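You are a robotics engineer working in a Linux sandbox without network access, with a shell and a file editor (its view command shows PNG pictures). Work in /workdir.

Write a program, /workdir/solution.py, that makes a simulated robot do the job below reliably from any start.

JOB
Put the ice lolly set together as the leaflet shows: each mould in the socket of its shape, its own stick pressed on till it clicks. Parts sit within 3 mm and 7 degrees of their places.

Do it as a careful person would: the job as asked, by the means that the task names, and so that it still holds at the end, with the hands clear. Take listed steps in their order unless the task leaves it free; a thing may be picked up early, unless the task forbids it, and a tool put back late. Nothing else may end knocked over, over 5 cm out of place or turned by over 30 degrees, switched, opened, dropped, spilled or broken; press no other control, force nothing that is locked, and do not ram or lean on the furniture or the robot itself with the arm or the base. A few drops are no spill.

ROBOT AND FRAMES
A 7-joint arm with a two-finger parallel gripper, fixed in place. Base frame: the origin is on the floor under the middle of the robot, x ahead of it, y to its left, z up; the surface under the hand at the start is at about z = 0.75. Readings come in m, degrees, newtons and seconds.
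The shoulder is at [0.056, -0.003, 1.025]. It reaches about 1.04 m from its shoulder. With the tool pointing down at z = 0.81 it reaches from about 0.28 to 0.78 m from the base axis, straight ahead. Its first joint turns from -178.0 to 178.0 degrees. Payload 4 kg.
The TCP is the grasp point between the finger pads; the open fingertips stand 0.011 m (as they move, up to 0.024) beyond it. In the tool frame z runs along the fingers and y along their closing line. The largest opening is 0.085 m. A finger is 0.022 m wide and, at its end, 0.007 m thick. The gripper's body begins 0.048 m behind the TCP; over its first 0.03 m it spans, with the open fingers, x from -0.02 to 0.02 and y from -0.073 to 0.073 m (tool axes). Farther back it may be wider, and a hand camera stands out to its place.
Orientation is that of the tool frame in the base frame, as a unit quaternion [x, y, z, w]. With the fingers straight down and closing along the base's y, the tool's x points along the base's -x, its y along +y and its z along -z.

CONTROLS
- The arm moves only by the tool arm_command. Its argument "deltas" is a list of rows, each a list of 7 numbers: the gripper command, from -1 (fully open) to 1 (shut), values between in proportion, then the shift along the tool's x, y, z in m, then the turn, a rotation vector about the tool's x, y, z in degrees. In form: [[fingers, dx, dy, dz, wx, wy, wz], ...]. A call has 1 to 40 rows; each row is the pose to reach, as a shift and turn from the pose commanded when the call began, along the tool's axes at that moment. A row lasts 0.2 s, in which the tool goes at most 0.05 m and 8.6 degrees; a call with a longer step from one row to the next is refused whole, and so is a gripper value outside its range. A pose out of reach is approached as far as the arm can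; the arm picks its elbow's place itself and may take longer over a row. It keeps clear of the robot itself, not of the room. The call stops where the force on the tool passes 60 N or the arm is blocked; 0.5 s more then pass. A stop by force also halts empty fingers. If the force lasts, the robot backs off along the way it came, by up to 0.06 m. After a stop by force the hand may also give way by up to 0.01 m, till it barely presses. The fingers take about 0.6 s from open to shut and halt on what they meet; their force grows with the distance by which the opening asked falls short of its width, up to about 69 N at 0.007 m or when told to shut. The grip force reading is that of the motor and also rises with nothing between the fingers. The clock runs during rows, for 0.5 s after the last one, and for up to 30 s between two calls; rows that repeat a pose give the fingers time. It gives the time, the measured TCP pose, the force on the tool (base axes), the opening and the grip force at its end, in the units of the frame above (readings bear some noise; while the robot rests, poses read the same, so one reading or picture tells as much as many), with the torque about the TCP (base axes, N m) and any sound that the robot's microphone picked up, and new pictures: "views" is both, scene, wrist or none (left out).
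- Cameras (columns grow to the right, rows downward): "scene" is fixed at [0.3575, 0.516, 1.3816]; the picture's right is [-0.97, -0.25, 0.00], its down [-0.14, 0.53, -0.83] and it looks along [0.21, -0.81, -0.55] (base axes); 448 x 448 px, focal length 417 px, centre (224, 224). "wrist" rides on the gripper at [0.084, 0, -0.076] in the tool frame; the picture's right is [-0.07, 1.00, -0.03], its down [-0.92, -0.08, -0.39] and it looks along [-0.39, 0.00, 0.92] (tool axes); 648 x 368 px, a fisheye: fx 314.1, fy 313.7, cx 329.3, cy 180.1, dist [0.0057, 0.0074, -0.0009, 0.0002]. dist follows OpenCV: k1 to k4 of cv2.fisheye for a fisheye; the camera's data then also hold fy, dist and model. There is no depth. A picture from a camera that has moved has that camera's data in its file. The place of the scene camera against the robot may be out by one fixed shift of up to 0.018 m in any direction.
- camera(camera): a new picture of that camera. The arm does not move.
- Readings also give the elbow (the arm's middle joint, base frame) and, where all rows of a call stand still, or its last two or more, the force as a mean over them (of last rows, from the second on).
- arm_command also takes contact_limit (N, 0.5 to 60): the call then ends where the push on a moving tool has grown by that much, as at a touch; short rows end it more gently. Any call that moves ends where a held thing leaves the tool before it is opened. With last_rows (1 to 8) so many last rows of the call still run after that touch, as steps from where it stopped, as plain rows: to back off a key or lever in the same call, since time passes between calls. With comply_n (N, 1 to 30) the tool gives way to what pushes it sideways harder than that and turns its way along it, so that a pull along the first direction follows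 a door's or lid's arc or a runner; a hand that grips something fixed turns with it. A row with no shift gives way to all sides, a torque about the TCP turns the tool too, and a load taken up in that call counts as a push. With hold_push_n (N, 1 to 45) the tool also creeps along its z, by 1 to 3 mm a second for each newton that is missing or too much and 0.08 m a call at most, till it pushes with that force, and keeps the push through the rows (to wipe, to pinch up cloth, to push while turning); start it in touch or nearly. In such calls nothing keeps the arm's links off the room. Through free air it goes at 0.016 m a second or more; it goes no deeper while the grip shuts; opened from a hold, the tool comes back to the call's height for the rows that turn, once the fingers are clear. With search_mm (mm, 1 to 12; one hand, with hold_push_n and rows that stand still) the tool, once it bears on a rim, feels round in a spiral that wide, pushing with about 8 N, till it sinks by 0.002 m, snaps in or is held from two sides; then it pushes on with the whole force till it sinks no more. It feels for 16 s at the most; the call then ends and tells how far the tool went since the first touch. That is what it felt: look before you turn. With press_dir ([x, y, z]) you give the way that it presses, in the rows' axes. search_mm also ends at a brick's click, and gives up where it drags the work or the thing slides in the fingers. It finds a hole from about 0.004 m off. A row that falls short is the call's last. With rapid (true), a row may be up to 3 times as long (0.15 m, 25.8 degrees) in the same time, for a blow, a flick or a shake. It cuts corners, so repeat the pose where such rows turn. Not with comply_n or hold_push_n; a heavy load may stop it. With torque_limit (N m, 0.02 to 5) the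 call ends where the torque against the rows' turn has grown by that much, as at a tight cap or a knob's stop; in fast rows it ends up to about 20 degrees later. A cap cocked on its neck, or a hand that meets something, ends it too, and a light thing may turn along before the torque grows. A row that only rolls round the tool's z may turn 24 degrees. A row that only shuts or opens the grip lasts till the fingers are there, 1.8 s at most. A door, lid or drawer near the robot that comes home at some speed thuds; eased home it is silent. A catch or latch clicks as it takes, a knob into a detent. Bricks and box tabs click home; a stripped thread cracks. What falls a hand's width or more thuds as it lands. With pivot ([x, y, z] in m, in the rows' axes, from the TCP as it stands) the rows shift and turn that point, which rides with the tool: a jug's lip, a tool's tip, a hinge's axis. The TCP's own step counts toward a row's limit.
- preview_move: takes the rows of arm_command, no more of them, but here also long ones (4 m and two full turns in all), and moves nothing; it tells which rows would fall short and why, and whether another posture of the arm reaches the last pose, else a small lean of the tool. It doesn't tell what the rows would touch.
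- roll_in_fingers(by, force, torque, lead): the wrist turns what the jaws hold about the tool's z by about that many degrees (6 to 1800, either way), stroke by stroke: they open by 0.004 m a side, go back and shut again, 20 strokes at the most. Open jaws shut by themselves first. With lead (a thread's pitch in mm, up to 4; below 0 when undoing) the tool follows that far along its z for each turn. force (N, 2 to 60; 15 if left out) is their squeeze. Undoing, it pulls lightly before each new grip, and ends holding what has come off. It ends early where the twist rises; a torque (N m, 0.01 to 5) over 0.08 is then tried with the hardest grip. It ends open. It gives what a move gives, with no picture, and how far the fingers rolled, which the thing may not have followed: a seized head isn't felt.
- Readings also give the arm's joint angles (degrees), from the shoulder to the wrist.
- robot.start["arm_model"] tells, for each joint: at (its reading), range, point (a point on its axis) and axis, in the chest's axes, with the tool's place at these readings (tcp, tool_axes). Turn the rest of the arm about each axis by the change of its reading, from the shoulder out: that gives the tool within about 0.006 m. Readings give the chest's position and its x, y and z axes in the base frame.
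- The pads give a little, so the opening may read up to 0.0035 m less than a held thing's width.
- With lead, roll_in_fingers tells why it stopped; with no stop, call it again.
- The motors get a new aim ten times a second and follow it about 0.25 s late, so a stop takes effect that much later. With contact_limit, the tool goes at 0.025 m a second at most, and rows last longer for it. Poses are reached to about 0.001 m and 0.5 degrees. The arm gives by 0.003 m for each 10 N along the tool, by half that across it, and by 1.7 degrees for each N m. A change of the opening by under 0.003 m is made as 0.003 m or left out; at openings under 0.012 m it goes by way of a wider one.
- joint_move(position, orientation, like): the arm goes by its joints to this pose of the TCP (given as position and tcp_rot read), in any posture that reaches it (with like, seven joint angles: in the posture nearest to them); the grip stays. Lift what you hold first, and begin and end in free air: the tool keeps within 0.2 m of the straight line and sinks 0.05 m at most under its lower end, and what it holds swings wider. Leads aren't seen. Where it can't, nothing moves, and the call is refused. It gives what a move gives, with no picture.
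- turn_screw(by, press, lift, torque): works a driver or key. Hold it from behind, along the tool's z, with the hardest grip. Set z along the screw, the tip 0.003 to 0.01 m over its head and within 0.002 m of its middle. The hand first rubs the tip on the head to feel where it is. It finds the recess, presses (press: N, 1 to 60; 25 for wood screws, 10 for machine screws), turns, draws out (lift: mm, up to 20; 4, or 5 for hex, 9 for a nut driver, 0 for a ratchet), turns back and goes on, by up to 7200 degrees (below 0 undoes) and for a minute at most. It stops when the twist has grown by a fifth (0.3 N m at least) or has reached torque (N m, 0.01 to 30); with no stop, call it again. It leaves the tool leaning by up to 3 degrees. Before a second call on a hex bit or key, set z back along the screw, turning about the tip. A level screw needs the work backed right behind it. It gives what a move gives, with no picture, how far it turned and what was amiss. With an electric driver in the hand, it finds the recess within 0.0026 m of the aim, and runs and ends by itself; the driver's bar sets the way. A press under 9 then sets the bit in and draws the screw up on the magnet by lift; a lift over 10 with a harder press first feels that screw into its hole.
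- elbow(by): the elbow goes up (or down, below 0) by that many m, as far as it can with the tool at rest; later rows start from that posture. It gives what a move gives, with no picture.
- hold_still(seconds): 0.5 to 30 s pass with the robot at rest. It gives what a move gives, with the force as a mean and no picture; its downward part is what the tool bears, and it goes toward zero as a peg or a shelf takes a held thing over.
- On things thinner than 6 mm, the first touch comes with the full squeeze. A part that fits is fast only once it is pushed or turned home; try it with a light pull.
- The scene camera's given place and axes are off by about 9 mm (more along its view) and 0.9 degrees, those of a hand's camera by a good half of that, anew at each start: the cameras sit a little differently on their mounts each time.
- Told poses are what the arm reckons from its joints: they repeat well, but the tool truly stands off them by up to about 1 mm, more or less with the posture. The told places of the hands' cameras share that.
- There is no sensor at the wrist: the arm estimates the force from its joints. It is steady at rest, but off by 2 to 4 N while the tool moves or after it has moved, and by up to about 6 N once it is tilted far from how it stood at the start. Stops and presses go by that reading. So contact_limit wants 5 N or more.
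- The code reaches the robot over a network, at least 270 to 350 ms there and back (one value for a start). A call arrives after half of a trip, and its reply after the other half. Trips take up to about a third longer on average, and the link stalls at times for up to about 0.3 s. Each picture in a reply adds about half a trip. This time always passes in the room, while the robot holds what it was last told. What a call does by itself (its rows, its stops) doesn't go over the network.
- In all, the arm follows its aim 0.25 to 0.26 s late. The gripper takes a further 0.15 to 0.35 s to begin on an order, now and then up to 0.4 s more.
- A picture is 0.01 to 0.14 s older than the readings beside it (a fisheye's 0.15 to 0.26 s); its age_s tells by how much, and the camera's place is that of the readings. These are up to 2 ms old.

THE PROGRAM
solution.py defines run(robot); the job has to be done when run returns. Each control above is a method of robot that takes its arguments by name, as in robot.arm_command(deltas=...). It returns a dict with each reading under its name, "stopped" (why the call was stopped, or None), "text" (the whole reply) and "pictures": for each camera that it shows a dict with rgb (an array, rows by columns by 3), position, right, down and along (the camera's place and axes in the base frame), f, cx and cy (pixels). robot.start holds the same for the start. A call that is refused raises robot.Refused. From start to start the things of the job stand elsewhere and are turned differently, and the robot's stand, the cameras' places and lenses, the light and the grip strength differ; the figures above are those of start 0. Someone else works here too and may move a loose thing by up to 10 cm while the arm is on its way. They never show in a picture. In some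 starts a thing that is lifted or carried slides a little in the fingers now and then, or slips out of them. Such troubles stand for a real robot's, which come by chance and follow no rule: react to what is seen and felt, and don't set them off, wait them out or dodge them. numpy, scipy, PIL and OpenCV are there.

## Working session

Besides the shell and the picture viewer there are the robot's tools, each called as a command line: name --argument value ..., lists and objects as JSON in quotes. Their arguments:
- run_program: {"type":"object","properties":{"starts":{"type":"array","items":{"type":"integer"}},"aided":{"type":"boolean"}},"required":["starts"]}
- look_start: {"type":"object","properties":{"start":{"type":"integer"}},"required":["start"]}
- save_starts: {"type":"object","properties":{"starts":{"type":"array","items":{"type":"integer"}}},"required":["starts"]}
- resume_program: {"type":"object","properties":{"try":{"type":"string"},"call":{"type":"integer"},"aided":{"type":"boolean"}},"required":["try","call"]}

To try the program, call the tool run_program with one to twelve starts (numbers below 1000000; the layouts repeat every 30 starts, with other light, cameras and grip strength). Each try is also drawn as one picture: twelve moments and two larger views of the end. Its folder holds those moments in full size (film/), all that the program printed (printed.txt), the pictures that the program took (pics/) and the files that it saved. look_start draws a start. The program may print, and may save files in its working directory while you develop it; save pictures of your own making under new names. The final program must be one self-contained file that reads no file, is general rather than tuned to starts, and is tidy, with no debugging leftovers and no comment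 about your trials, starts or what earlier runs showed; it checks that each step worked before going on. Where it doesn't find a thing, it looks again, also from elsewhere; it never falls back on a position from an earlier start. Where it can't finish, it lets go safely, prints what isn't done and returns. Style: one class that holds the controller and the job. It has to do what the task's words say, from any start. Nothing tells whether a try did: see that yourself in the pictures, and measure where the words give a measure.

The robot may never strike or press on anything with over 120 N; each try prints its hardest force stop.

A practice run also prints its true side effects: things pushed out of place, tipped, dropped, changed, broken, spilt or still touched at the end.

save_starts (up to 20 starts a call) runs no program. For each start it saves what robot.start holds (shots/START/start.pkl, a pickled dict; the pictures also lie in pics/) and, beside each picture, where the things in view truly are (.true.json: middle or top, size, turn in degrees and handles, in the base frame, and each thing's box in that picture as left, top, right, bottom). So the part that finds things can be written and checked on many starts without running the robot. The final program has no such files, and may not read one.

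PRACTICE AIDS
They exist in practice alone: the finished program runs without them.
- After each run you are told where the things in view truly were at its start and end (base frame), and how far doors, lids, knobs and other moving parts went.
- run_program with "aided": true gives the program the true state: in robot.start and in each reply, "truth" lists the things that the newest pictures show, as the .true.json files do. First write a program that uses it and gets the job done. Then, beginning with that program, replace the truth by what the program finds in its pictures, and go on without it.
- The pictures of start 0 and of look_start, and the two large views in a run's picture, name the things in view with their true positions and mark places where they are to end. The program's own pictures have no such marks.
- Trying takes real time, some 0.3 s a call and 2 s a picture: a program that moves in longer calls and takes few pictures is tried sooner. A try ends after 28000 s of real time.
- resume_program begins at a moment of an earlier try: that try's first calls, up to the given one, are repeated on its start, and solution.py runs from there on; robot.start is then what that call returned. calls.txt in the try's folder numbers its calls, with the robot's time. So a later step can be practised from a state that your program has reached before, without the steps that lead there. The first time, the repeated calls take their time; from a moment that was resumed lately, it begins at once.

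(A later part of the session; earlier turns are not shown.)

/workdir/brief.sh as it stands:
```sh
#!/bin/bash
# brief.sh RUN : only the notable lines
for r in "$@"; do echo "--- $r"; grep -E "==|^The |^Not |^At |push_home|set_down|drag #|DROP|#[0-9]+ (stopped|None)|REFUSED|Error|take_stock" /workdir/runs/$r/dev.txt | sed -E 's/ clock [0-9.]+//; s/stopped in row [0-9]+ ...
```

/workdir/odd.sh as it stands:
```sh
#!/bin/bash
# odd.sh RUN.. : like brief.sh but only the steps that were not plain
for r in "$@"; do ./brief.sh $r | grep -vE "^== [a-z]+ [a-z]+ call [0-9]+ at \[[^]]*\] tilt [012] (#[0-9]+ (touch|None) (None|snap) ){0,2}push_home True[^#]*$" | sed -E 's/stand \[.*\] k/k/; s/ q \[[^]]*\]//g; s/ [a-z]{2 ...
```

run_program --starts '[112,113,114,115,116,117,118,119,120,121,122,123]'

```text
start 112: the program ran to its end; ended at 732 s after 342 calls; force stops 0; side effects: none; picture: runs/027_start112/film.png
truly, at the start (base frame, m): lolly stand middle [0.599, -0.1, 0.76], turned 171.0 degrees; round lolly mould middle [0.609, 0.212, 0.809], turned -157.0 degrees; square lolly mould middle [0.687, 0.131, 0.809], turned 23.0 degrees; flat lolly mould middle [0.492, 0.11, 0.809], turned -23.0 degrees; hexagon lolly mould middle [0.503, 0.216, 0.809], turned -66.0 degrees; triangle lolly mould middle [0.594, 0.106, 0.809], turned -37.0 degrees; round lolly stick middle [0.551, -0.428, 0.82], turned -110.0 degrees; square lolly stick middle [0.572, -0.323, 0.82], turned -135.0 degrees; flat lolly stick middle [0.67, -0.347, 0.82], turned -70.0 degrees; hexagon lolly stick middle [0.742, -0.41, 0.82], turned -37.0 degrees; triangle lolly stick middle [0.654, -0.454, 0.82], turned -130.0 degrees; kitchen roll middle [0.334, -0.248, 0.857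], turned -95.0 degrees; stick board middle [0.631, -0.423, 0.781], turned -110.0 degrees
truly, at the end (base frame, m): lolly stand middle [0.599, -0.1, 0.76], turned 171.0 degrees; round lolly mould middle [0.643, -0.075, 0.792], turned 179.0 degrees; square lolly mould middle [0.662, -0.141, 0.792], turned -10.0 degrees; flat lolly mould middle [0.595, -0.13, 0.792], turned -9.0 degrees; hexagon lolly mould middle [0.527, -0.119, 0.792], turned -130.0 degrees; triangle lolly mould middle [0.569, -0.059, 0.792], turned -69.0 degrees; round lolly stick middle [0.643, -0.075, 0.833], turned -118.0 degrees; square lolly stick middle [0.662, -0.141, 0.833], turned -99.0 degrees; flat lolly stick middle [0.595, -0.13, 0.833], turned -9.0 degrees; hexagon lolly stick middle [0.527, -0.119, 0.833], turned -69.0 degrees; triangle lolly stick middle [0.568, -0.059, 0.833], turned -69.0 degrees; kitchen roll middle [0.334, -0.248, 0.857], turned -95.0 degrees
truly, parts that move: kitchen scale tare button slides from 0 (shut) to 2 (open) mm: -0 at the start, -0 to -0 on the way, -0 at the end
The set is put together.

start 113: the program ran to its end; ended at 841 s after 385 calls; force stops 0; side effects: none; picture: runs/027_start113/film.png
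truly, at the start (base frame, m): lolly stand middle [0.487, -0.158, 0.76], turned 85.0 degrees; round lolly mould middle [0.503, -0.532, 0.807], turned 176.0 degrees; square lolly mould middle [0.458, -0.436, 0.807], turned -175.0 degrees; flat lolly mould middle [0.638, -0.476, 0.807], turned -36.0 degrees; hexagon lolly mould middle [0.596, -0.568, 0.807], turned -170.0 degrees; triangle lolly mould middle [0.548, -0.442, 0.807], turned 124.0 degrees; round lolly stick middle [0.666, 0.137, 0.817], turned 79.0 degrees; square lolly stick middle [0.649, 0.061, 0.812], turned -17.0 degrees; flat lolly stick middle [0.566, 0.033, 0.817], turned 171.0 degrees; hexagon lolly stick middle [0.47, 0.059, 0.812], turned 168.0 degrees; triangle lolly stick middle [0.566, 0.147, 0.817], turned 59.0 degrees; stick board middle [0.592, 0.121, 0.78], turned 79.0 degrees
truly, at the end (base frame, m): lolly stand middle [0.487, -0.157, 0.76], turned 86.0 degrees; round lolly mould middle [0.515, -0.195, 0.791], turned -101.0 degrees; square lolly mould middle [0.454, -0.219, 0.791], turned -94.0 degrees; flat lolly mould middle [0.458, -0.155, 0.791], turned -93.0 degrees; hexagon lolly mould middle [0.463, -0.091, 0.791], turned 146.0 degrees; triangle lolly mould middle [0.523, -0.125, 0.791], turned -154.0 degrees; round lolly stick middle [0.515, -0.195, 0.829], turned 166.0 degrees; square lolly stick middle [0.454, -0.219, 0.829], turned -3.0 degrees; flat lolly stick middle [0.458, -0.155, 0.829], turned 87.0 degrees; hexagon lolly stick middle [0.463, -0.091, 0.829], turned -94.0 degrees; triangle lolly stick middle [0.522, -0.124, 0.829], turned 85.0 degrees; mould board middle [0.537, -0.521, 0.759], turned 74.0 degrees; washing-up liquid middle [0.259, -0.338, 0.839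], turned 173.0 degrees
truly, parts that move: kitchen scale tare button slides from 0 (shut) to 2 (open) mm: -0 at the start, -0 to -0 on the way, -0 at the end
The set is put together.

start 114: the program ran to its end; ended at 714 s after 339 calls; force stops 0; side effects: none; picture: runs/027_start114/film.png
truly, at the start (base frame, m): lolly stand middle [0.662, 0.116, 0.769], turned 109.0 degrees; round lolly mould middle [0.679, 0.404, 0.814], turned 91.0 degrees; square lolly mould middle [0.744, 0.326, 0.814], turned 35.0 degrees; flat lolly mould middle [0.567, 0.32, 0.814], turned 159.0 degrees; hexagon lolly mould middle [0.583, 0.416, 0.814], turned 101.0 degrees; triangle lolly mould middle [0.658, 0.31, 0.814], turned -41.0 degrees; round lolly stick middle [0.584, -0.173, 0.824], turned -96.0 degrees; square lolly stick middle [0.587, -0.065, 0.824], turned -130.0 degrees; flat lolly stick middle [0.671, -0.076, 0.824], turned -56.0 degrees; hexagon lolly stick middle [0.754, -0.104, 0.824], turned -81.0 degrees; triangle lolly stick middle [0.68, -0.173, 0.824], turned -116.0 degrees; spray bottle middle [0.427, 0.105, 0.888], turned -62.0 degrees; washing-up liquid middle [0.372, 0.362, 0.849], turned 94.0 degrees
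truly, at the end (base frame, m): lolly stand middle [0.663, 0.116, 0.769], turned 109.0 degrees; round lolly mould middle [0.702, 0.093, 0.799], turned 21.0 degrees; square lolly mould middle [0.657, 0.049, 0.799], turned 19.0 degrees; flat lolly mould middle [0.637, 0.107, 0.799], turned 109.0 degrees; hexagon lolly mould middle [0.617, 0.165, 0.799], turned 48.0 degrees; triangle lolly mould middle [0.682, 0.16, 0.799], turned -10.0 degrees; round lolly stick middle [0.702, 0.093, 0.836], turned -6.0 degrees; square lolly stick middle [0.657, 0.049, 0.836], turned -71.0 degrees; flat lolly stick middle [0.637, 0.107, 0.836], turned -71.0 degrees; hexagon lolly stick middle [0.617, 0.165, 0.836], turned -11.0 degrees; triangle lolly stick middle [0.682, 0.159, 0.836], turned -132.0 degrees; porridge oats box middle [0.519, -0.479, 0.865], turned -14.0 degrees
truly, parts that move: kitchen scale tare button slides from 0 (shut) to 2 (open) mm: -0 at the start, -0 to -0 on the way, -0 at the end
The set is put together.

start 115: the program ran to its end; ended at 717 s after 340 calls; force stops 0; side effects: none; picture: runs/027_start115/film.png
truly, at the start (base frame, m): lolly stand middle [0.612, -0.208, 0.765], turned 165.0 degrees; round lolly mould middle [0.643, 0.13, 0.814], turned 6.0 degrees; square lolly mould middle [0.69, 0.029, 0.814], turned 104.0 degrees; flat lolly mould middle [0.501, 0.073, 0.814], turned 144.0 degrees; hexagon lolly mould middle [0.545, 0.169, 0.814], turned 153.0 degrees; triangle lolly mould middle [0.595, 0.036, 0.814], turned -56.0 degrees; round lolly stick middle [0.428, -0.469, 0.825], turned -119.0 degrees; square lolly stick middle [0.466, -0.37, 0.825], turned -144.0 degrees; flat lolly stick middle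 [0.558, -0.41, 0.825], turned -79.0 degrees; hexagon lolly stick middle [0.63, -0.474, 0.825], turned -104.0 degrees; triangle lolly stick middle [0.525, -0.511, 0.825], turned -139.0 degrees; kitchen roll middle [0.247, -0.309, 0.863], turned 55.0 degrees; stick board middle [0.508, -0.478, 0.786], turned -119.0 degrees
truly, at the end (base frame, m): lolly stand middle [0.613, -0.208, 0.765], turned 165.0 degrees; round lolly mould middle [0.658, -0.188, 0.797], turned -30.0 degrees; square lolly mould middle [0.67, -0.255, 0.797], turned 76.0 degrees; flat lolly mould middle [0.605, -0.238, 0.797], turned 167.0 degrees; hexagon lolly mould middle [0.54, -0.221, 0.797], turned 105.0 degrees; triangle lolly mould middle [0.586, -0.165, 0.797], turned -75.0 degrees; round lolly stick middle [0.658, -0.188, 0.838], turned 40.0 degrees; square lolly stick middle [0.67, -0.255, 0.838], turned -105.0 degrees; flat lolly stick middle [0.606, -0.238, 0.838], turned -14.0 degrees; hexagon lolly stick middle [0.54, -0.221, 0.838], turned -136.0 degrees; triangle lolly stick middle [0.585, -0.165, 0.838], turned -76.0 degrees; kitchen roll middle [0.247, -0.309, 0.863], turned 55.0 degrees; stick board middle [0.508, -0.478, 0.786], turned -119.0 degrees
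truly, parts that move: kitchen scale tare button slides from 0 (shut) to 2 (open) mm: -0 at the start, -0 to -0 on the way, -0 at the end
The set is put together.

start 116: the program ran to its end; ended at 794 s after 372 calls; force stops 0; side effects: none; picture: runs/027_start116/film.png
truly, at the start (base frame, m): lolly stand middle [0.65, -0.19, 0.768], turned -177.0 degrees; round lolly mould middle [0.588, 0.116, 0.812], turned -154.0 degrees; square lolly mould middle [0.711, -0.021, 0.812], turned 107.0 degrees; flat lolly mould middle [0.541, 0.031, 0.812], turned 140.0 degrees; hexagon lolly mould middle [0.674, 0.074, 0.812], turned -13.0 degrees; triangle lolly mould middle [0.624, -0.008, 0.812], turned -60.0 degrees; round lolly stick middle [0.503, -0.484, 0.822], turned -99.0 degrees; square lolly stick middle [0.491, -0.393, 0.822], turned -4.0 degrees; flat lolly stick middle [0.596, -0.392, 0.822], turned -59.0 degrees; hexagon lolly stick middle [0.678, -0.425, 0.822], turned -84.0 degrees; triangle lolly stick middle [0.599, -0.49, 0.822], turned -119.0 degrees; washing-up liquid middle [0.251, -0.515, 0.847], turned -12.0 degrees; spray bottle middle [0.331, -0.243, 0.886], turned 70.0 degrees; kitchen roll middle [0.331, -0.715, 0.866], turned -149.0 degrees; stick board middle [0.574, -0.466, 0.786], turned -99.0 degrees
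truly, at the end (base frame, m): lolly stand middle [0.65, -0.19, 0.768], turned -176.0 degrees; round lolly mould middle [0.684, -0.159, 0.797], turned -57.0 degrees; square lolly mould middle [0.713, -0.215, 0.797], turned 94.0 degrees; flat lolly mould middle [0.652, -0.218, 0.797], turned -177.0 degrees; hexagon lolly mould middle [0.591, -0.222, 0.797], turned -56.0 degrees; triangle lolly mould middle [0.615, -0.161, 0.797], turned -57.0 degrees; round lolly stick middle [0.684, -0.159, 0.834], turned -73.0 degrees; square lolly stick middle [0.713, -0.214, 0.834], turned 4.0 degrees; flat lolly stick middle [0.652, -0.218, 0.834], turned 4.0 degrees; hexagon lolly stick middle [0.591, -0.222, 0.834], turned -116.0 degrees; triangle lolly stick middle [0.615, -0.161, 0.834], turned -60.0 degrees; kitchen roll middle [0.331, -0.715, 0.866], turned -149.0 degrees; washing-up liquid middle [0.251, -0.515, 0.847], turned -12.0 degrees; porridge oats box middle [0.46, -0.761, 0.854], turned -107.0 degrees
truly, parts that move: kitchen scale tare button slides from 0 (shut) to 2 (open) mm: -0 at the start, -0 to -0 on the way, -0 at the end
The set is put together.

start 117: the program ran to its end; ended at 831 s after 382 calls; force stops 0; side effects: none; picture: runs/027_start117/film.png
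truly, at the start (base frame, m): lolly stand middle [0.468, -0.199, 0.763], turned -94.0 degrees; round lolly mould middle [0.641, 0.15, 0.808], turned -114.0 degrees; square lolly mould middle [0.72, 0.083, 0.808], turned -134.0 degrees; flat lolly mould middle [0.542, 0.047, 0.808], turned -16.0 degrees; hexagon lolly mould middle [0.543, 0.146, 0.808], turned 64.0 degrees; triangle lolly mould middle [0.636, 0.052, 0.808], turned -32.0 degrees; round lolly stick middle [0.479, -0.534, 0.818], turned -97.0 degrees; square lolly stick middle [0.569, -0.549, 0.818], turned 147.0 degrees; flat lolly stick middle [0.57, -0.438, 0.818], turned -57.0 degrees; hexagon lolly stick middle [0.655, -0.468, 0.818], turned -82.0 degrees; triangle lolly stick middle [0.482, -0.422, 0.818], turned 13.0 degrees; mould board middle [0.614, 0.127, 0.761], turned -82.0 degrees; kitchen scale tare button middle [0.388, 0.32, 0.765], slid to -0.0 (shut 0.0, open 0.002); kitchen scale middle [0.455, 0.398, 0.755], turned -73.0 degrees
truly, at the end (base frame, m): lolly stand middle [0.468, -0.199, 0.763], turned -94.0 degrees; round lolly mould middle [0.441, -0.161, 0.792], turned -145.0 degrees; square lolly mould middle [0.5, -0.139, 0.792], turned 176.0 degrees; flat lolly mould middle [0.497, -0.201, 0.792], turned -93.0 degrees; hexagon lolly mould middle [0.492, -0.263, 0.792], turned -35.0 degrees; triangle lolly mould middle [0.435, -0.232, 0.792], turned -93.0 degrees; round lolly stick middle [0.441, -0.161, 0.83], turned -98.0 degrees; square lolly stick middle [0.5, -0.139, 0.83], turned 87.0 degrees; flat lolly stick middle [0.497, -0.201, 0.83], turned -94.0 degrees; hexagon lolly stick middle [0.492, -0.263, 0.83], turned -34.0 degrees; triangle lolly stick middle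 [0.434, -0.232, 0.83], turned 25.0 degrees; spray bottle middle [0.284, -0.731, 0.881], turned 15.0 degrees; washing-up liquid middle [0.233, -0.356, 0.842], turned 49.0 degrees
truly, parts that move: kitchen scale tare button slides from 0 (shut) to 2 (open) mm: -0 at the start, -0 to -0 on the way, -0 at the end
At the last look: the stand is not in sight.
The set is put together.

start 118: the program ran to its end; ended at 717 s after 337 calls; force stops 0; side effects: none; picture: runs/027_start118/film.png
truly, at the start (base frame, m): lolly stand middle [0.697, -0.191, 0.763], turned -167.0 degrees; round lolly mould middle [0.652, -0.514, 0.81], turned -136.0 degrees; square lolly mould middle [0.481, -0.424, 0.81], turned 116.0 degrees; flat lolly mould middle [0.667, -0.414, 0.81], turned -20.0 degrees; hexagon lolly mould middle [0.552, -0.505, 0.81], turned -46.0 degrees; triangle lolly mould middle [0.571, -0.405, 0.81], turned 140.0 degrees; round lolly stick middle [0.706, 0.192, 0.82], turned 98.0 degrees; square lolly stick middle [0.735, 0.095, 0.82], turned 73.0 degrees; flat lolly stick middle [0.641, 0.072, 0.82], turned 138.0 degrees; hexagon lolly stick middle [0.549, 0.079, 0.82], turned 113.0 degrees; triangle lolly stick middle [0.607, 0.168, 0.82], turned 78.0 degrees; kitchen scale tare button middle [0.422, 0.373, 0.765], slid to -0.0 (shut 0.0, open 0.002); stick board middle [0.64, 0.153, 0.782], turned 98.0 degrees; kitchen scale middle [0.464, 0.466, 0.755], turned -57.0 degrees
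truly, at the end (base frame, m): lolly stand middle [0.697, -0.191, 0.763], turned -167.0 degrees; round lolly mould middle [0.726, -0.154, 0.793], turned -139.0 degrees; square lolly mould middle [0.767, -0.206, 0.793], turned -167.0 degrees; flat lolly mould middle [0.704, -0.219, 0.793], turned 12.0 degrees; hexagon lolly mould middle [0.641, -0.234, 0.793], turned -47.0 degrees; triangle lolly mould middle [0.655, -0.168, 0.793], turned -167.0 degrees; round lolly stick middle [0.726, -0.154, 0.832], turned 100.0 degrees; square lolly stick middle [0.767, -0.206, 0.832], turned 12.0 degrees; flat lolly stick middle [0.704, -0.219, 0.832], turned -168.0 degrees; hexagon lolly stick middle [0.641, -0.234, 0.832], turned 132.0 degrees; triangle lolly stick middle [0.654, -0.167, 0.832], turned 73.0 degrees; spray bottle middle [0.376, -0.182, 0.881], turned 97.0 degrees; mould board middle [0.582, -0.484, 0.761], turned 90.0 degrees
truly, parts that move: kitchen scale tare button slides from 0 (shut) to 2 (open) mm: -0 at the start, -0 to -0 on the way, -0 at the end
The set is put together.

start 119: the program ran to its end; ended at 1082 s after 502 calls; force stops 0; side effects: none; picture: runs/027_start119/film.png
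truly, at the start (base frame, m): lolly stand middle [0.626, 0.192, 0.767], turned -123.0 degrees; round lolly mould middle [0.578, 0.563, 0.817], turned 160.0 degrees; square lolly mould middle [0.661, 0.484, 0.817], turned -158.0 degrees; flat lolly mould middle [0.463, 0.455, 0.817], turned 165.0 degrees; hexagon lolly mould middle [0.47, 0.564, 0.817], turned 147.0 degrees; triangle lolly mould middle [0.567, 0.455, 0.817], turned -35.0 degrees; round lolly stick middle [0.669, -0.139, 0.828], turned -72.0 degrees; square lolly stick middle [0.62, -0.042, 0.828], turned -97.0 degrees; flat lolly stick middle [0.714, 0.0, 0.828], turned -32.0 degrees; hexagon lolly stick middle [0.795, 0.012, 0.827], turned -163.0 degrees; triangle lolly stick middle [0.768, -0.095, 0.828], turned -92.0 degrees; washing-up liquid middle [0.394, -0.014, 0.844], turned 13.0 degrees; stick board middle [0.731, -0.085, 0.788], turned -72.0 degrees; porridge oats box middle [0.708, -0.375, 0.863], turned -101.0 degrees
truly, at the end (base frame, m): lolly stand middle [0.626, 0.192, 0.767], turned -123.0 degrees; round lolly mould middle [0.622, 0.242, 0.8], turned 123.0 degrees; square lolly mould middle [0.691, 0.233, 0.8], turned 147.0 degrees; flat lolly mould middle [0.652, 0.175, 0.8], turned -124.0 degrees; hexagon lolly mould middle [0.615, 0.118, 0.8], turned 117.0 degrees; triangle lolly mould middle [0.576, 0.181, 0.8], turned -3.0 degrees; round lolly stick middle [0.622, 0.242, 0.841], turned -29.0 degrees; square lolly stick middle [0.691, 0.233, 0.841], turned -34.0 degrees; flat lolly stick middle [0.653, 0.175, 0.841], turned 57.0 degrees; hexagon lolly stick middle [0.615, 0.118, 0.841], turned 176.0 degrees; triangle lolly stick middle [0.576, 0.18, 0.841], turned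 -123.0 degrees
truly, parts that move: kitchen scale tare button slides from 0 (shut) to 2 (open) mm: -0 at the start, -0 to -0 on the way, -0 at the end
At the round mould: it does not go in.
The set is put together.

start 120: the program ran to its end; ended at 721 s after 346 calls; force stops 0; side effects: none; picture: runs/027_start120/film.png
truly, at the start (base frame, m): lolly stand middle [0.621, -0.172, 0.767], turned 95.0 degrees; round lolly mould middle [0.523, -0.54, 0.811], turned 76.0 degrees; square lolly mould middle [0.428, -0.502, 0.811], turned -128.0 degrees; flat lolly mould middle [0.583, -0.413, 0.811], turned -175.0 degrees; hexagon lolly mould middle [0.613, -0.505, 0.811], turned 23.0 degrees; triangle lolly mould middle [0.497, -0.447, 0.811], turned 167.0 degrees; round lolly stick middle [0.72, 0.112, 0.821], turned 88.0 degrees; square lolly stick middle [0.538, 0.032, 0.82], turned 94.0 degrees; flat lolly stick middle [0.64, 0.009, 0.821], turned 128.0 degrees; hexagon lolly stick middle [0.715, 0.02, 0.82], turned 152.0 degrees; triangle lolly stick middle [0.624, 0.105, 0.821], turned 68.0 degrees; kitchen scale tare button middle [0.437, 0.38, 0.769], slid to -0.0 (shut 0.0, open 0.002); kitchen scale middle [0.527, 0.428, 0.759], turned -95.0 degrees; stick board middle [0.652, 0.085, 0.785], turned 88.0 degrees
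truly, at the end (base frame, m): lolly stand middle [0.621, -0.171, 0.767], turned 95.0 degrees; round lolly mould middle [0.653, -0.203, 0.796], turned 50.0 degrees; square lolly mould middle [0.6, -0.236, 0.796], turned -175.0 degrees; flat lolly mould middle [0.594, -0.174, 0.796], turned 96.0 degrees; hexagon lolly mould middle [0.588, -0.113, 0.796], turned 95.0 degrees; triangle lolly mould middle [0.651, -0.135, 0.796], turned -145.0 degrees; round lolly stick middle [0.653, -0.203, 0.833], turned 2.0 degrees; square lolly stick middle [0.6, -0.236, 0.833], turned -175.0 degrees; flat lolly stick middle [0.594, -0.174, 0.833], turned 97.0 degrees; hexagon lolly stick middle [0.588, -0.113, 0.833], turned -145.0 degrees; triangle lolly stick middle [0.65, -0.134, 0.833], turned 95.0 degrees; washing-up liquid middle [0.304, -0.308, 0.846], turned -86.0 degrees; mould board middle [0.54, -0.51, 0.765], turned 117.0 degrees
truly, parts that move: kitchen scale tare button slides from 0 (shut) to 2 (open) mm: -0 at the start, -0 to -0 on the way, -0 at the end
The set is put together.

start 121: the program ran to its end; ended at 829 s after 377 calls; force stops 0; side effects: none; picture: runs/027_start121/film.png
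truly, at the start (base frame, m): lolly stand middle [0.494, -0.188, 0.77], turned -124.0 degrees; round lolly mould middle [0.547, 0.123, 0.813], turned 122.0 degrees; square lolly mould middle [0.68, 0.003, 0.813], turned -64.0 degrees; flat lolly mould middle [0.511, 0.036, 0.813], turned 146.0 degrees; hexagon lolly mould middle [0.635, 0.091, 0.813], turned -5.0 degrees; triangle lolly mould middle [0.595, 0.007, 0.813], turned -41.0 degrees; round lolly stick middle [0.45, -0.494, 0.823], turned -97.0 degrees; square lolly stick middle [0.448, -0.4, 0.823], turned -122.0 degrees; flat lolly stick middle [0.537, -0.402, 0.823], turned -57.0 degrees; hexagon lolly stick middle [0.618, -0.431, 0.823], turned -82.0 degrees; triangle lolly stick middle [0.544, -0.496, 0.823], turned -117.0 degrees; mould board middle [0.603, 0.08, 0.768], turned -104.0 degrees; kitchen scale tare button middle [0.351, 0.319, 0.773], slid to -0.0 (shut 0.0, open 0.002); kitchen scale middle [0.421, 0.393, 0.763], turned -76.0 degrees
truly, at the end (base frame, m): lolly stand middle [0.495, -0.188, 0.77], turned -124.0 degrees; round lolly stick middle [0.49, -0.144, 0.834], turned -60.0 degrees; triangle lolly stick middle [0.451, -0.198, 0.834], turned -124.0 degrees; porridge oats box middle [0.241, -0.723, 0.856], turned -31.0 degrees
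truly, parts that move: kitchen scale tare button slides from 0 (shut) to 2 (open) mm: -0 at the start, -0 to -0 on the way, -0 at the end
At the last look: the stand is not in sight.
The set is put together.

start 122: the program ran to its end; ended at 988 s after 470 calls; force stops 0; side effects: none; picture: runs/027_start122/film.png
truly, at the start (base frame, m): lolly stand middle [0.559, -0.303, 0.763], turned -3.0 degrees; round lolly mould middle [0.548, -0.607, 0.813], turned -137.0 degrees; square lolly mould middle [0.363, -0.52, 0.813], turned 20.0 degrees; flat lolly mould middle [0.559, -0.5, 0.813], turned -17.0 degrees; hexagon lolly mould middle [0.441, -0.602, 0.813], turned -14.0 degrees; triangle lolly mould middle [0.457, -0.495, 0.813], turned 143.0 degrees; round lolly stick middle [0.679, -0.062, 0.824], turned 11.0 degrees; square lolly stick middle [0.712, 0.059, 0.824], turned -92.0 degrees; flat lolly stick middle [0.592, -0.044, 0.824], turned 114.0 degrees; hexagon lolly stick middle [0.506, 0.003, 0.824], turned 89.0 degrees; triangle lolly stick middle [0.601, 0.065, 0.824], turned 54.0 degrees; washing-up liquid middle [0.313, -0.271, 0.841], turned 57.0 degrees; stick board middle [0.626, 0.035, 0.784], turned 74.0 degrees
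truly, at the end (base frame, m): lolly stand middle [0.559, -0.303, 0.763], turned -3.0 degrees; round lolly mould middle [0.521, -0.334, 0.796], turned 147.0 degrees; square lolly mould middle [0.493, -0.269, 0.796], turned -3.0 degrees; flat lolly mould middle [0.561, -0.273, 0.796], turned -3.0 degrees; hexagon lolly mould middle [0.629, -0.276, 0.796], turned -3.0 degrees; triangle lolly mould middle [0.595, -0.341, 0.796], turned 117.0 degrees; round lolly stick middle [0.521, -0.334, 0.837], turned 2.0 degrees; square lolly stick middle [0.493, -0.269, 0.837], turned -93.0 degrees; flat lolly stick middle [0.562, -0.273, 0.837], turned 177.0 degrees; hexagon lolly stick middle [0.629, -0.276, 0.837], turned 117.0 degrees; triangle lolly stick middle [0.597, -0.34, 0.837], turned -3.0 degrees
truly, parts that move: kitchen scale tare button slides from 0 (shut) to 2 (open) mm: -0 at the start, -0 to -0 on the way, -0 at the end
At the round mould: it does not go in.
The set is put together.

start 123: the program ran to its end; ended at 758 s after 349 calls; force stops 0; side effects: none; picture: runs/027_start123/film.png
truly, at the start (base frame, m): lolly stand middle [0.519, 0.002, 0.762], turned 115.0 degrees; round lolly mould middle [0.623, -0.238, 0.806], turned 128.0 degrees; square lolly mould middle [0.704, -0.296, 0.806], turned -52.0 degrees; flat lolly mould middle [0.538, -0.346, 0.806], turned 174.0 degrees; hexagon lolly mould middle [0.53, -0.251, 0.806], turned -120.0 degrees; triangle lolly mould middle [0.627, -0.333, 0.806], turned -26.0 degrees; round lolly stick middle [0.465, 0.241, 0.816], turned -100.0 degrees; square lolly stick middle [0.455, 0.333, 0.816], turned -27.0 degrees; flat lolly stick middle [0.556, 0.33, 0.816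], turned -60.0 degrees; hexagon lolly stick middle [0.636, 0.297, 0.816], turned -85.0 degrees; triangle lolly stick middle [0.559, 0.234, 0.816], turned -120.0 degrees; stick board middle [0.534, 0.258, 0.78], turned -100.0 degrees; kitchen scale middle [0.379, 0.573, 0.755], turned -124.0 degrees; spray bottle middle [0.629, 0.599, 0.881], turned 109.0 degrees; clear hopper middle [0.372, -0.05, 0.793], turned -147.0 degrees; kitchen scale tare button middle [0.277, 0.575, 0.765], slid to -0.0 (shut 0.0, open 0.002)
truly, at the end (base frame, m): lolly stand middle [0.519, 0.002, 0.762], turned 114.0 degrees; round lolly mould middle [0.558, -0.016, 0.791], turned -128.0 degrees; square lolly mould middle [0.519, -0.064, 0.791], turned -66.0 degrees; flat lolly mould middle [0.494, -0.009, 0.791], turned 114.0 degrees; hexagon lolly mould middle [0.47, 0.046, 0.791], turned -6.0 degrees; triangle lolly mould middle [0.534, 0.047, 0.791], turned -6.0 degrees; round lolly stick middle [0.558, -0.016, 0.827], turned -137.0 degrees; square lolly stick middle [0.519, -0.064, 0.827], turned 25.0 degrees; flat lolly stick middle [0.494, -0.009, 0.827], turned -65.0 degrees; hexagon lolly stick middle [0.47, 0.046, 0.827], turned -125.0 degrees; triangle lolly stick middle [0.534, 0.046, 0.827], turned -5.0 degrees; porridge oats box middle [0.602, -0.589, 0.858], turned -31.0 degrees
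truly, parts that move: kitchen scale tare button slides from 0 (shut) to 2 (open) mm: -0 at the start, -0 to -0 on the way, -0 at the end
The set is put together.
```

```bash
cd /workdir && for r in 119 122; do echo "--- $r"; awk '/== mould round/{p=1} /== stick hexagon/{p=0} p' runs/027_start$r/dev.txt | cut -c1-190 | head -60; done
```

```text
--- 119
== mould round call 182 clock 404.6 at [577.9 562.5 862. ] tilt 0
   choose_grip tilt 20 cost 2/2 q [48. 57.  0. 51.  1. 52. -3.] t0.5
   measure #184 mould [1.0] d [-0.1 -0.3  0.3] [-0.3  0.  -0.3] 
   measure #186 mould [1.0] d [ 0.   0.  -0.3] [ 0.  -0.  -0.3] 
   pick w 38.1/38.7 F 45.0 q [46. 58. -6. 50.  8. 53. -7.]
   measure #192 mould* [0.71, 0.71] d [-0.2  0.1 -0.5] [0.1 0.1 0.1] 
   measure_stand #192 [0.99, 1.0, 0.59, 1.0, 1.0] d [-0.5 -0.4] -0.2 
   measure #194 mould* [0.41, 0.42, 0.63, 0.68] d [-0.1  0.1 -1.1] [4.3 4.1 0.4] 
   measure_stand #194 [0.92, 0.9, 0.78, 0.98, 0.97] d [0.  0.2] -0.1 
   #199 stopped in row 12: touch None [-0.4, -0.4, 2.8] 0.0381
   #202 stopped in row 7: touch None [-0.1, -0.3, 2.1] 0.0381
   #205 stopped in row 7: touch None [-1.1, 1.0, 2.6] 0.0381
   #208 stopped in row 8: touch None [-0.9, -0.2, 2.6] 0.0381
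   #211 stopped in row 7: touch None [-1.9, -0.6, 1.7] 0.0381
   #214 stopped in row 7: touch None [-1.3, -0.2, 1.5] 0.0381
   #217 stopped in row 8: touch None [-0.5, -0.5, 3.1] 0.0381
   #220 stopped in row 8: touch None [-1.0, 1.1, 2.1] 0.0381
   #223 stopped in row 7: touch None [-0.5, 0.8, 2.6] 0.0381
   push_home False off [ 2.7 -0.7 30. ] F [-0.5, 0.8, 2.6] q [ 45.  42.  18.  86.  14.  41. -61.]
   measure #226 mould* [0.7, 0.64, 0.73, 0.74] d [0.1 0.1 0.1] [-0.3 -1.9  1. ] 
   measure_stand #226 [0.87, 0.98, 0.55, 1.0, 1.0] d [-0.1  0.1] 0.1 
   measure #228 mould* [0.47, 0.46, 0.47, 0.46] d [0. 0. 0.] [-0. -0.  0.] 
   measure_stand #228 [0.94, 0.88, 0.7, 1.0, 0.92] d [ 0.1 -0.3] -0.1 
   #233 stopped in row 13: touch None [0.3, 0.3, 1.6] 0.0381
   #236 stopped in row 7: touch None [-0.6, -0.3, 0.6] 0.0381
   #239 stopped in row 8: touch None [-0.6, -0.5, 2.0] 0.0381
   #242 stopped in row 7: touch None [-0.8, -0.7, 3.0] 0.0381
   #245 stopped in row 8: touch None [-0.6, 0.0, 2.0] 0.0381
   #248 stopped in row 7: touch None [1.4, -1.1, 2.2] 0.0381
   #251 stopped in row 7: touch None [-1.0, -1.2, 2.4] 0.0381
   #254 stopped in row 8: touch None [-0.6, 0.1, 2.9] 0.0381
   #257 stopped in row 8: touch None [-0.7, -1.1, 2.9] 0.0381
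   push_home False off [ 2.9 -0.8 30.1] F [-0.7, -1.1, 2.9] q [ 44.  42.  18.  83.  12.  44. -59.]
  !! place #258 it does not go in
At the round mould: it does not go in.
   measure #261 mould* [0.57, 1.0] d [-0.4 -0.   0.3] [ 0.1 -4.8  1.7] 
   #264 stopped in row 33: touch None [0.5, -0.8, 1.6] 0.0381
   let_go [1.0, 0.31]
   set_down #272 spots 74 q [ 74.  37.  -3.  85.  19.  42. -48.]
   measure_stand #307 [0.92, 0.99, 0.93, 0.97, 1.0] d [0.3 0.8] 0.2 
   take_stock #307 stand [626.1 192.6 783.7] [  -0.    -0.  -123.4] k 1.075 parts 10 ss:1.00/0 rs:0.99/1 fs:0.99/1 hs:0.99/5 ts:0.98/1 rm:1.00/3
== mould round call 307 clock 651.5 at [277.4 589.7 840.3] tilt 3
   choose_grip tilt -0 cost 0/0 q [ 68.  52.   0.  63.   3.  63. -67.] t0.5
   measure #310 mould [0.97] d [-1.7  2.2 -2.2] [-2.8 -1.9  0.9] 
   measure #312 mould [0.99] d [ 0.2 -0.1  0.3] [-0.  -0.  -0.7] 
   pick w 38.1/38.6 F 45.7 q [ 57.  58. -33.  58.  29.  71. -86.]
   measure #319 mould* [0.76] d [ 0.1 -0.1 -1.1] [-0.1  0.1  0.2] 
   measure_stand #319 [0.9, 1.0, 0.91, 0.95, 1.0] d [-0.4 -0.3] -0.2 
   measure #321 mould* [0.74, 0.75] d [0.1 0.1 0.1] [0.1 0.2 0.1] 
   measure_stand #321 [0.97, 1.0, 0.87, 0.98, 1.0] d [ 0. -0.] 0.0 
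   #326 stopped in row 33: touch None [1.3, 0.0, 1.8] 0.0381
   push_home True off [-0.3  0.2 -1.1] F [1.3, 0.0, 1.8] q [ 12.  53. -25.  64.  22.  66. -71.]
   let_go [0.91, 0.58]
   measure_stand #335 [0.93, 1.0, 0.75, 1.0, 0.74] d [ 0.2 -0.2] -0.0 
   place ok
--- 122
== mould round call 151 clock 329.8 at [ 548.1 -606.6  859.1] tilt 0
   choose_grip tilt 20 cost 2/3 q [-52.  60.   0.  45.   2.  55.   6.] t0.6
   measure #153 mould [1.0] d [-0.1 -0.3 -0.1] [-0.2  0.4  0.1] 
   measure #155 mould [1.0] d [-0.   0.  -0.2] [-0. -0.  0.] 
   pick w 38.1/38.2 F 32.2 q [-51.  60.   4.  44.  -6.  56.   8.]
   measure #161 mould* [0.68, 0.68] d [-0.5  0.1 -0.8] [ 0.1  0.  -0.2] 
   measure_stand #161 [0.89, 0.97, 0.0, 0.85, 1.0] d [0.5 0.4] -0.3 
   measure #163 mould* [0.37, 0.37, 0.92] d [-0.3  0.1 -2.2] [7.9 1.6 0.7] 
   measure_stand #163 [0.9, 1.0, 0.92, 0.88, 0.94] d [-0.3 -0. ] 0.2 
   #168 stopped in row 12: touch None [0.0, 0.6, 0.5] 0.0381
   #171 stopped in row 7: touch None [-1.0, 0.1, 0.8] 0.0381
   #174 stopped in row 6: touch None [-0.6, 0.0, 0.9] 0.0381
   #177 stopped in row 6: touch None [-0.9, -0.7, 0.8] 0.0381
   #180 stopped in row 7: touch None [-0.2, -1.2, 0.2] 0.0381
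   #183 stopped in row 7: touch None [0.2, -0.6, 0.0] 0.0381
   #186 stopped in row 6: touch None [-0.4, 0.9, 1.2] 0.0381
   #189 stopped in row 7: touch None [-1.1, -0.3, 0.6] 0.0381
   #192 stopped in row 6: touch None [-0.6, 1.5, 0.7] 0.0381
   push_home False off [ 0.5 -2.5 28.6] F [-0.6, 1.5, 0.7] q [ -6.  38.  27.  99.  12.  30. -62.]
   measure #195 mould* [0.72, 0.71, 0.58, 0.66] d [ 0.3 -0.3  0.1] [-0.3  0.2 -0. ] 
   measure_stand #195 [0.86, 0.0, 0.0, 1.0, 0.83] d [ 0.5 -0.3] 0.0 
   measure #197 mould* [0.78, 0.84] d [-0.1  0.1 -0.4] [-0.1 -1.1 -0.5] 
   measure_stand #197 [0.91, 0.25, 0.69, 0.95, 0.83] d [-0.1 -0. ] -0.0 
   #202 stopped in row 12: touch None [-0.4, 0.2, 0.9] 0.0381
   #205 stopped in row 7: touch None [-0.9, 0.5, 0.4] 0.0381
   #208 stopped in row 7: touch None [-0.2, 0.4, 1.2] 0.0381
   #211 stopped in row 7: touch None [-1.0, 0.1, 1.5] 0.0381
   #214 stopped in row 7: touch None [-0.7, -0.1, 0.6] 0.0381
   #217 stopped in row 7: touch None [-0.4, -0.3, 0.4] 0.0381
   #220 stopped in row 7: touch None [-0.7, 1.5, 0.6] 0.0381
   #223 stopped in row 7: touch None [-0.4, -0.1, 0.4] 0.0381
   #226 stopped in row 6: touch None [-0.6, 0.1, 1.0] 0.0381
   push_home False off [ 1.2 -2.5 28.5] F [-0.6, 0.1, 1.0] q [ -6.  38.  28.  98.  10.  31. -59.]
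  !! place #227 it does not go in
At the round mould: it does not go in.
   measure #230 mould* [0.7, 0.69, 1.0] d [0.1 0.7 2. ] [-7.1  2.7  1.5] 
   #233 stopped in row 32: touch None [-0.7, 0.1, 0.6] 0.0381
   let_go [1.0, 0.02]
   set_down #241 spots 43 q [-54.  45.  27.  74.  -9.  47. -30.]
   measure_stand #275 [0.92, 1.0, 0.9, 1.0, 1.0] d [-0.1 -0.2] -0.1 
   take_stock #275 stand [ 559.4 -303.2  780.7] [ 0.   0.  -2.6] k 1.061 parts 10 fs:1.00/1 ts:1.00/1 ss:1.00/2 hs:0.99/0 rs:1.00/1 rm:1.00/2
== mould round call 275 clock 565.1 at [ 240.  -656.1  834.9] tilt 2
   choose_grip tilt 5 cost 0/0 q [-74.  56.   0.  55.   2.  62.  -0.] t0.5
   measure #277 mould [1.0] d [-0.6  0.4  0.1] [ 2.1 -1.2 -1.2] 
   measure #279 mould [1.0] d [-0.1 -0.  -0.1] [-0.  -0.  -1.4] 
   pick w 38.1/38.2 F 31.2 q [-60.  61.  39.  53. -36.  71.  16.]
   measure #286 mould* [0.66, 0.67] d [-0.2  0.1  0.2] [0.2 0.  0.1] 
   measure_stand #286 [0.92, 1.0, 0.4, 0.92, 1.0] d [0.8 0.6] -0.1 
   measure #288 mould* [0.29, 0.29, 0.33, 0.33] d [0. 0. 0.] [0. 0. 0.] 
   measure_stand #288 [0.88, 1.0, 0.35, 0.95, 0.99] d [-0.2  0.1] -0.0 
   #293 stopped in row 30: touch None [-0.6, 0.0, 2.5] 0.0381
   push_home True off [-0.1 -0.7  0.5] F [-0.6, 0.0, 2.5] q [ -9.  50.  46.  81. -35.  61. -33.]
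   let_go [0.54, 0.32]
   measure_stand #302 [0.62, 1.0, 0.57, 1.0, 0.63] d [-0.1 -0.1] 0.2 
   place ok
```

```bash
cd /workdir && for r in 117 121; do echo "--- $r"; tail -22 runs/027_start$r/dev.txt | cut -c1-190; done; ./odd.sh 027_start113 027_start116 027_start123 027_start120
```

```text
--- 117
   place ok
   measure_stand #346 [0.47, 0.42, 0.41, 0.6, 0.23] d [0. 0.] -0.0 
   measure_stand #346 [0.35, 0.55, 0.42, 0.56, 0.4] d [0.1 0.4] -0.0 
   measure_stand #346 [0.35, 0.55, 0.42, 0.56, 0.4] d [0.1 0.4] -0.0 
   measure_stand #346 [0.35, 0.55, 0.42, 0.56, 0.4] d [0.1 0.4] -0.0 
   measure_stand #346 [0.35, 0.55, 0.42, 0.56, 0.4] d [0.1 0.4] -0.0 
   measure_stand #346 [0.35, 0.55, 0.42, 0.56, 0.4] d [0.1 0.4] -0.0 
   measure_stand #346 [0.35, 0.55, 0.42, 0.56, 0.4] d [0.1 0.4] -0.0 
   measure_stand #346 [0.35, 0.55, 0.42, 0.56, 0.4] d [0.1 0.4] -0.0 
   measure_stand #346 [0.35, 0.55, 0.42, 0.56, 0.4] d [0.1 0.4] -0.0 
   measure_stand #346 [0.35, 0.55, 0.42, 0.56, 0.4] d [0.1 0.4] -0.0 
   measure_stand #346 [0.35, 0.55, 0.42, 0.56, 0.4] d [0.1 0.4] -0.0 
   measure_stand #346 [0.35, 0.55, 0.42, 0.56, 0.4] d [0.1 0.4] -0.0 
   measure_stand #346 [0.35, 0.55, 0.42, 0.56, 0.4] d [0.1 0.4] -0.0 
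   measure_stand #346 [0.35, 0.55, 0.42, 0.56, 0.4] d [0.1 0.4] -0.0 
   measure_stand #346 [0.35, 0.55, 0.42, 0.56, 0.4] d [0.1 0.4] -0.0 
  !! take_stock #346 the stand is not in sight
At the last look: the stand is not in sight.
   measure_stand #378 [0.52, 0.73, 0.55, 0.61, 0.48] d [ 0.  -0.4] -0.3 
   measure_stand #378 [0.55, 0.75, 0.55, 0.7, 0.56] d [ 0.5 -0.3] -0.2 
   take_stock #378 stand [ 468.9 -199.3  778.1] [ -0.   -0.  -93.6] k 0.976 parts 10 
The set is put together.
--- 121
   measure_stand #312 [0.0, 1.0, 0.97, 0.98, 0.96] d [0.  0.1] 0.1 
   place ok
   measure_stand #341 [0.45, 0.25, 0.1, 0.23, 0.38] d [0. 0.] 0.0 
   measure_stand #341 [0.5, 0.25, 0.12, 0.38, 0.35] d [0.3 0.4] -0.7 
   measure_stand #341 [0.5, 0.25, 0.12, 0.38, 0.35] d [0.3 0.4] -0.7 
   measure_stand #341 [0.5, 0.25, 0.12, 0.38, 0.35] d [0.3 0.4] -0.7 
   measure_stand #341 [0.5, 0.25, 0.12, 0.38, 0.35] d [0.3 0.4] -0.7 
   measure_stand #341 [0.5, 0.25, 0.12, 0.38, 0.35] d [0.3 0.4] -0.7 
   measure_stand #341 [0.5, 0.25, 0.12, 0.38, 0.35] d [0.3 0.4] -0.7 
   measure_stand #341 [0.5, 0.25, 0.12, 0.38, 0.35] d [0.3 0.4] -0.7 
   measure_stand #341 [0.5, 0.25, 0.12, 0.38, 0.35] d [0.3 0.4] -0.7 
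   measure_stand #341 [0.5, 0.25, 0.12, 0.38, 0.35] d [0.3 0.4] -0.7 
   measure_stand #341 [0.5, 0.25, 0.12, 0.38, 0.35] d [0.3 0.4] -0.7 
   measure_stand #341 [0.5, 0.25, 0.12, 0.38, 0.35] d [0.3 0.4] -0.7 
   measure_stand #341 [0.5, 0.25, 0.12, 0.38, 0.35] d [0.3 0.4] -0.7 
   measure_stand #341 [0.5, 0.25, 0.12, 0.38, 0.35] d [0.3 0.4] -0.7 
   measure_stand #341 [0.5, 0.25, 0.12, 0.38, 0.35] d [0.3 0.4] -0.7 
  !! take_stock #341 the stand is not in sight
At the last look: the stand is not in sight.
   measure_stand #374 [0.72, 0.71, 0.75, 0.78, 0.68] d [-0.1  0. ] 0.0 
   take_stock #374 stand [ 494.5 -187.3  784.5] [  -0.    -0.  -123.8] k 0.929 parts 10 
The set is put together.
--- 027_start113
 take_stock #43 k 0.993 parts 10
== mould hexagon call 43 at [ 594.6 -568.7 849.5] tilt 1 #64 touch None #67 touch None #70 touch None #73 touch None #76 touch None #79 touch None #82 touch None #85 touch None #88 touch None push_home False off [ 2. 1.8 26. ] q [-52. 25. -33. 130. -22. 9. 73.
 take_stock #381 k 0.993 parts 10 
The set is put together.
--- 027_start116
 take_stock #42 k 0.956 parts 10 ss:1.00/4
== stick square call 228 at [ 489.1 -395.4 865.4] tilt 4
 take_stock #267 k 0.956 parts 10 ss:1.00/18 #276 None snap push_home True off [ 0.6 -0.1 -0. ]
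 take_stock #368 k 0.956 parts 10 
The set is put together.
--- 027_start123
 take_stock #44 k 0.938 parts 10
 take_stock #345 k 0.938 parts 10 
The set is put together.
--- 027_start120
 take_stock #43 k 0.959 parts 10 hs:0.97/7 ss:1.00/6
== stick hexagon call 179 at [709.4 22.9 865.5] tilt 7 #197 touch snap push_home True off [ 0.2 0.1 -0.5]
== stick square call 232 at [532.5 32.4 864. ] tilt 6 #250 None snap push_home True off [ 1. 0. -1.1]
 take_stock #342 k 0.959 parts 10 
The set is put together.
```

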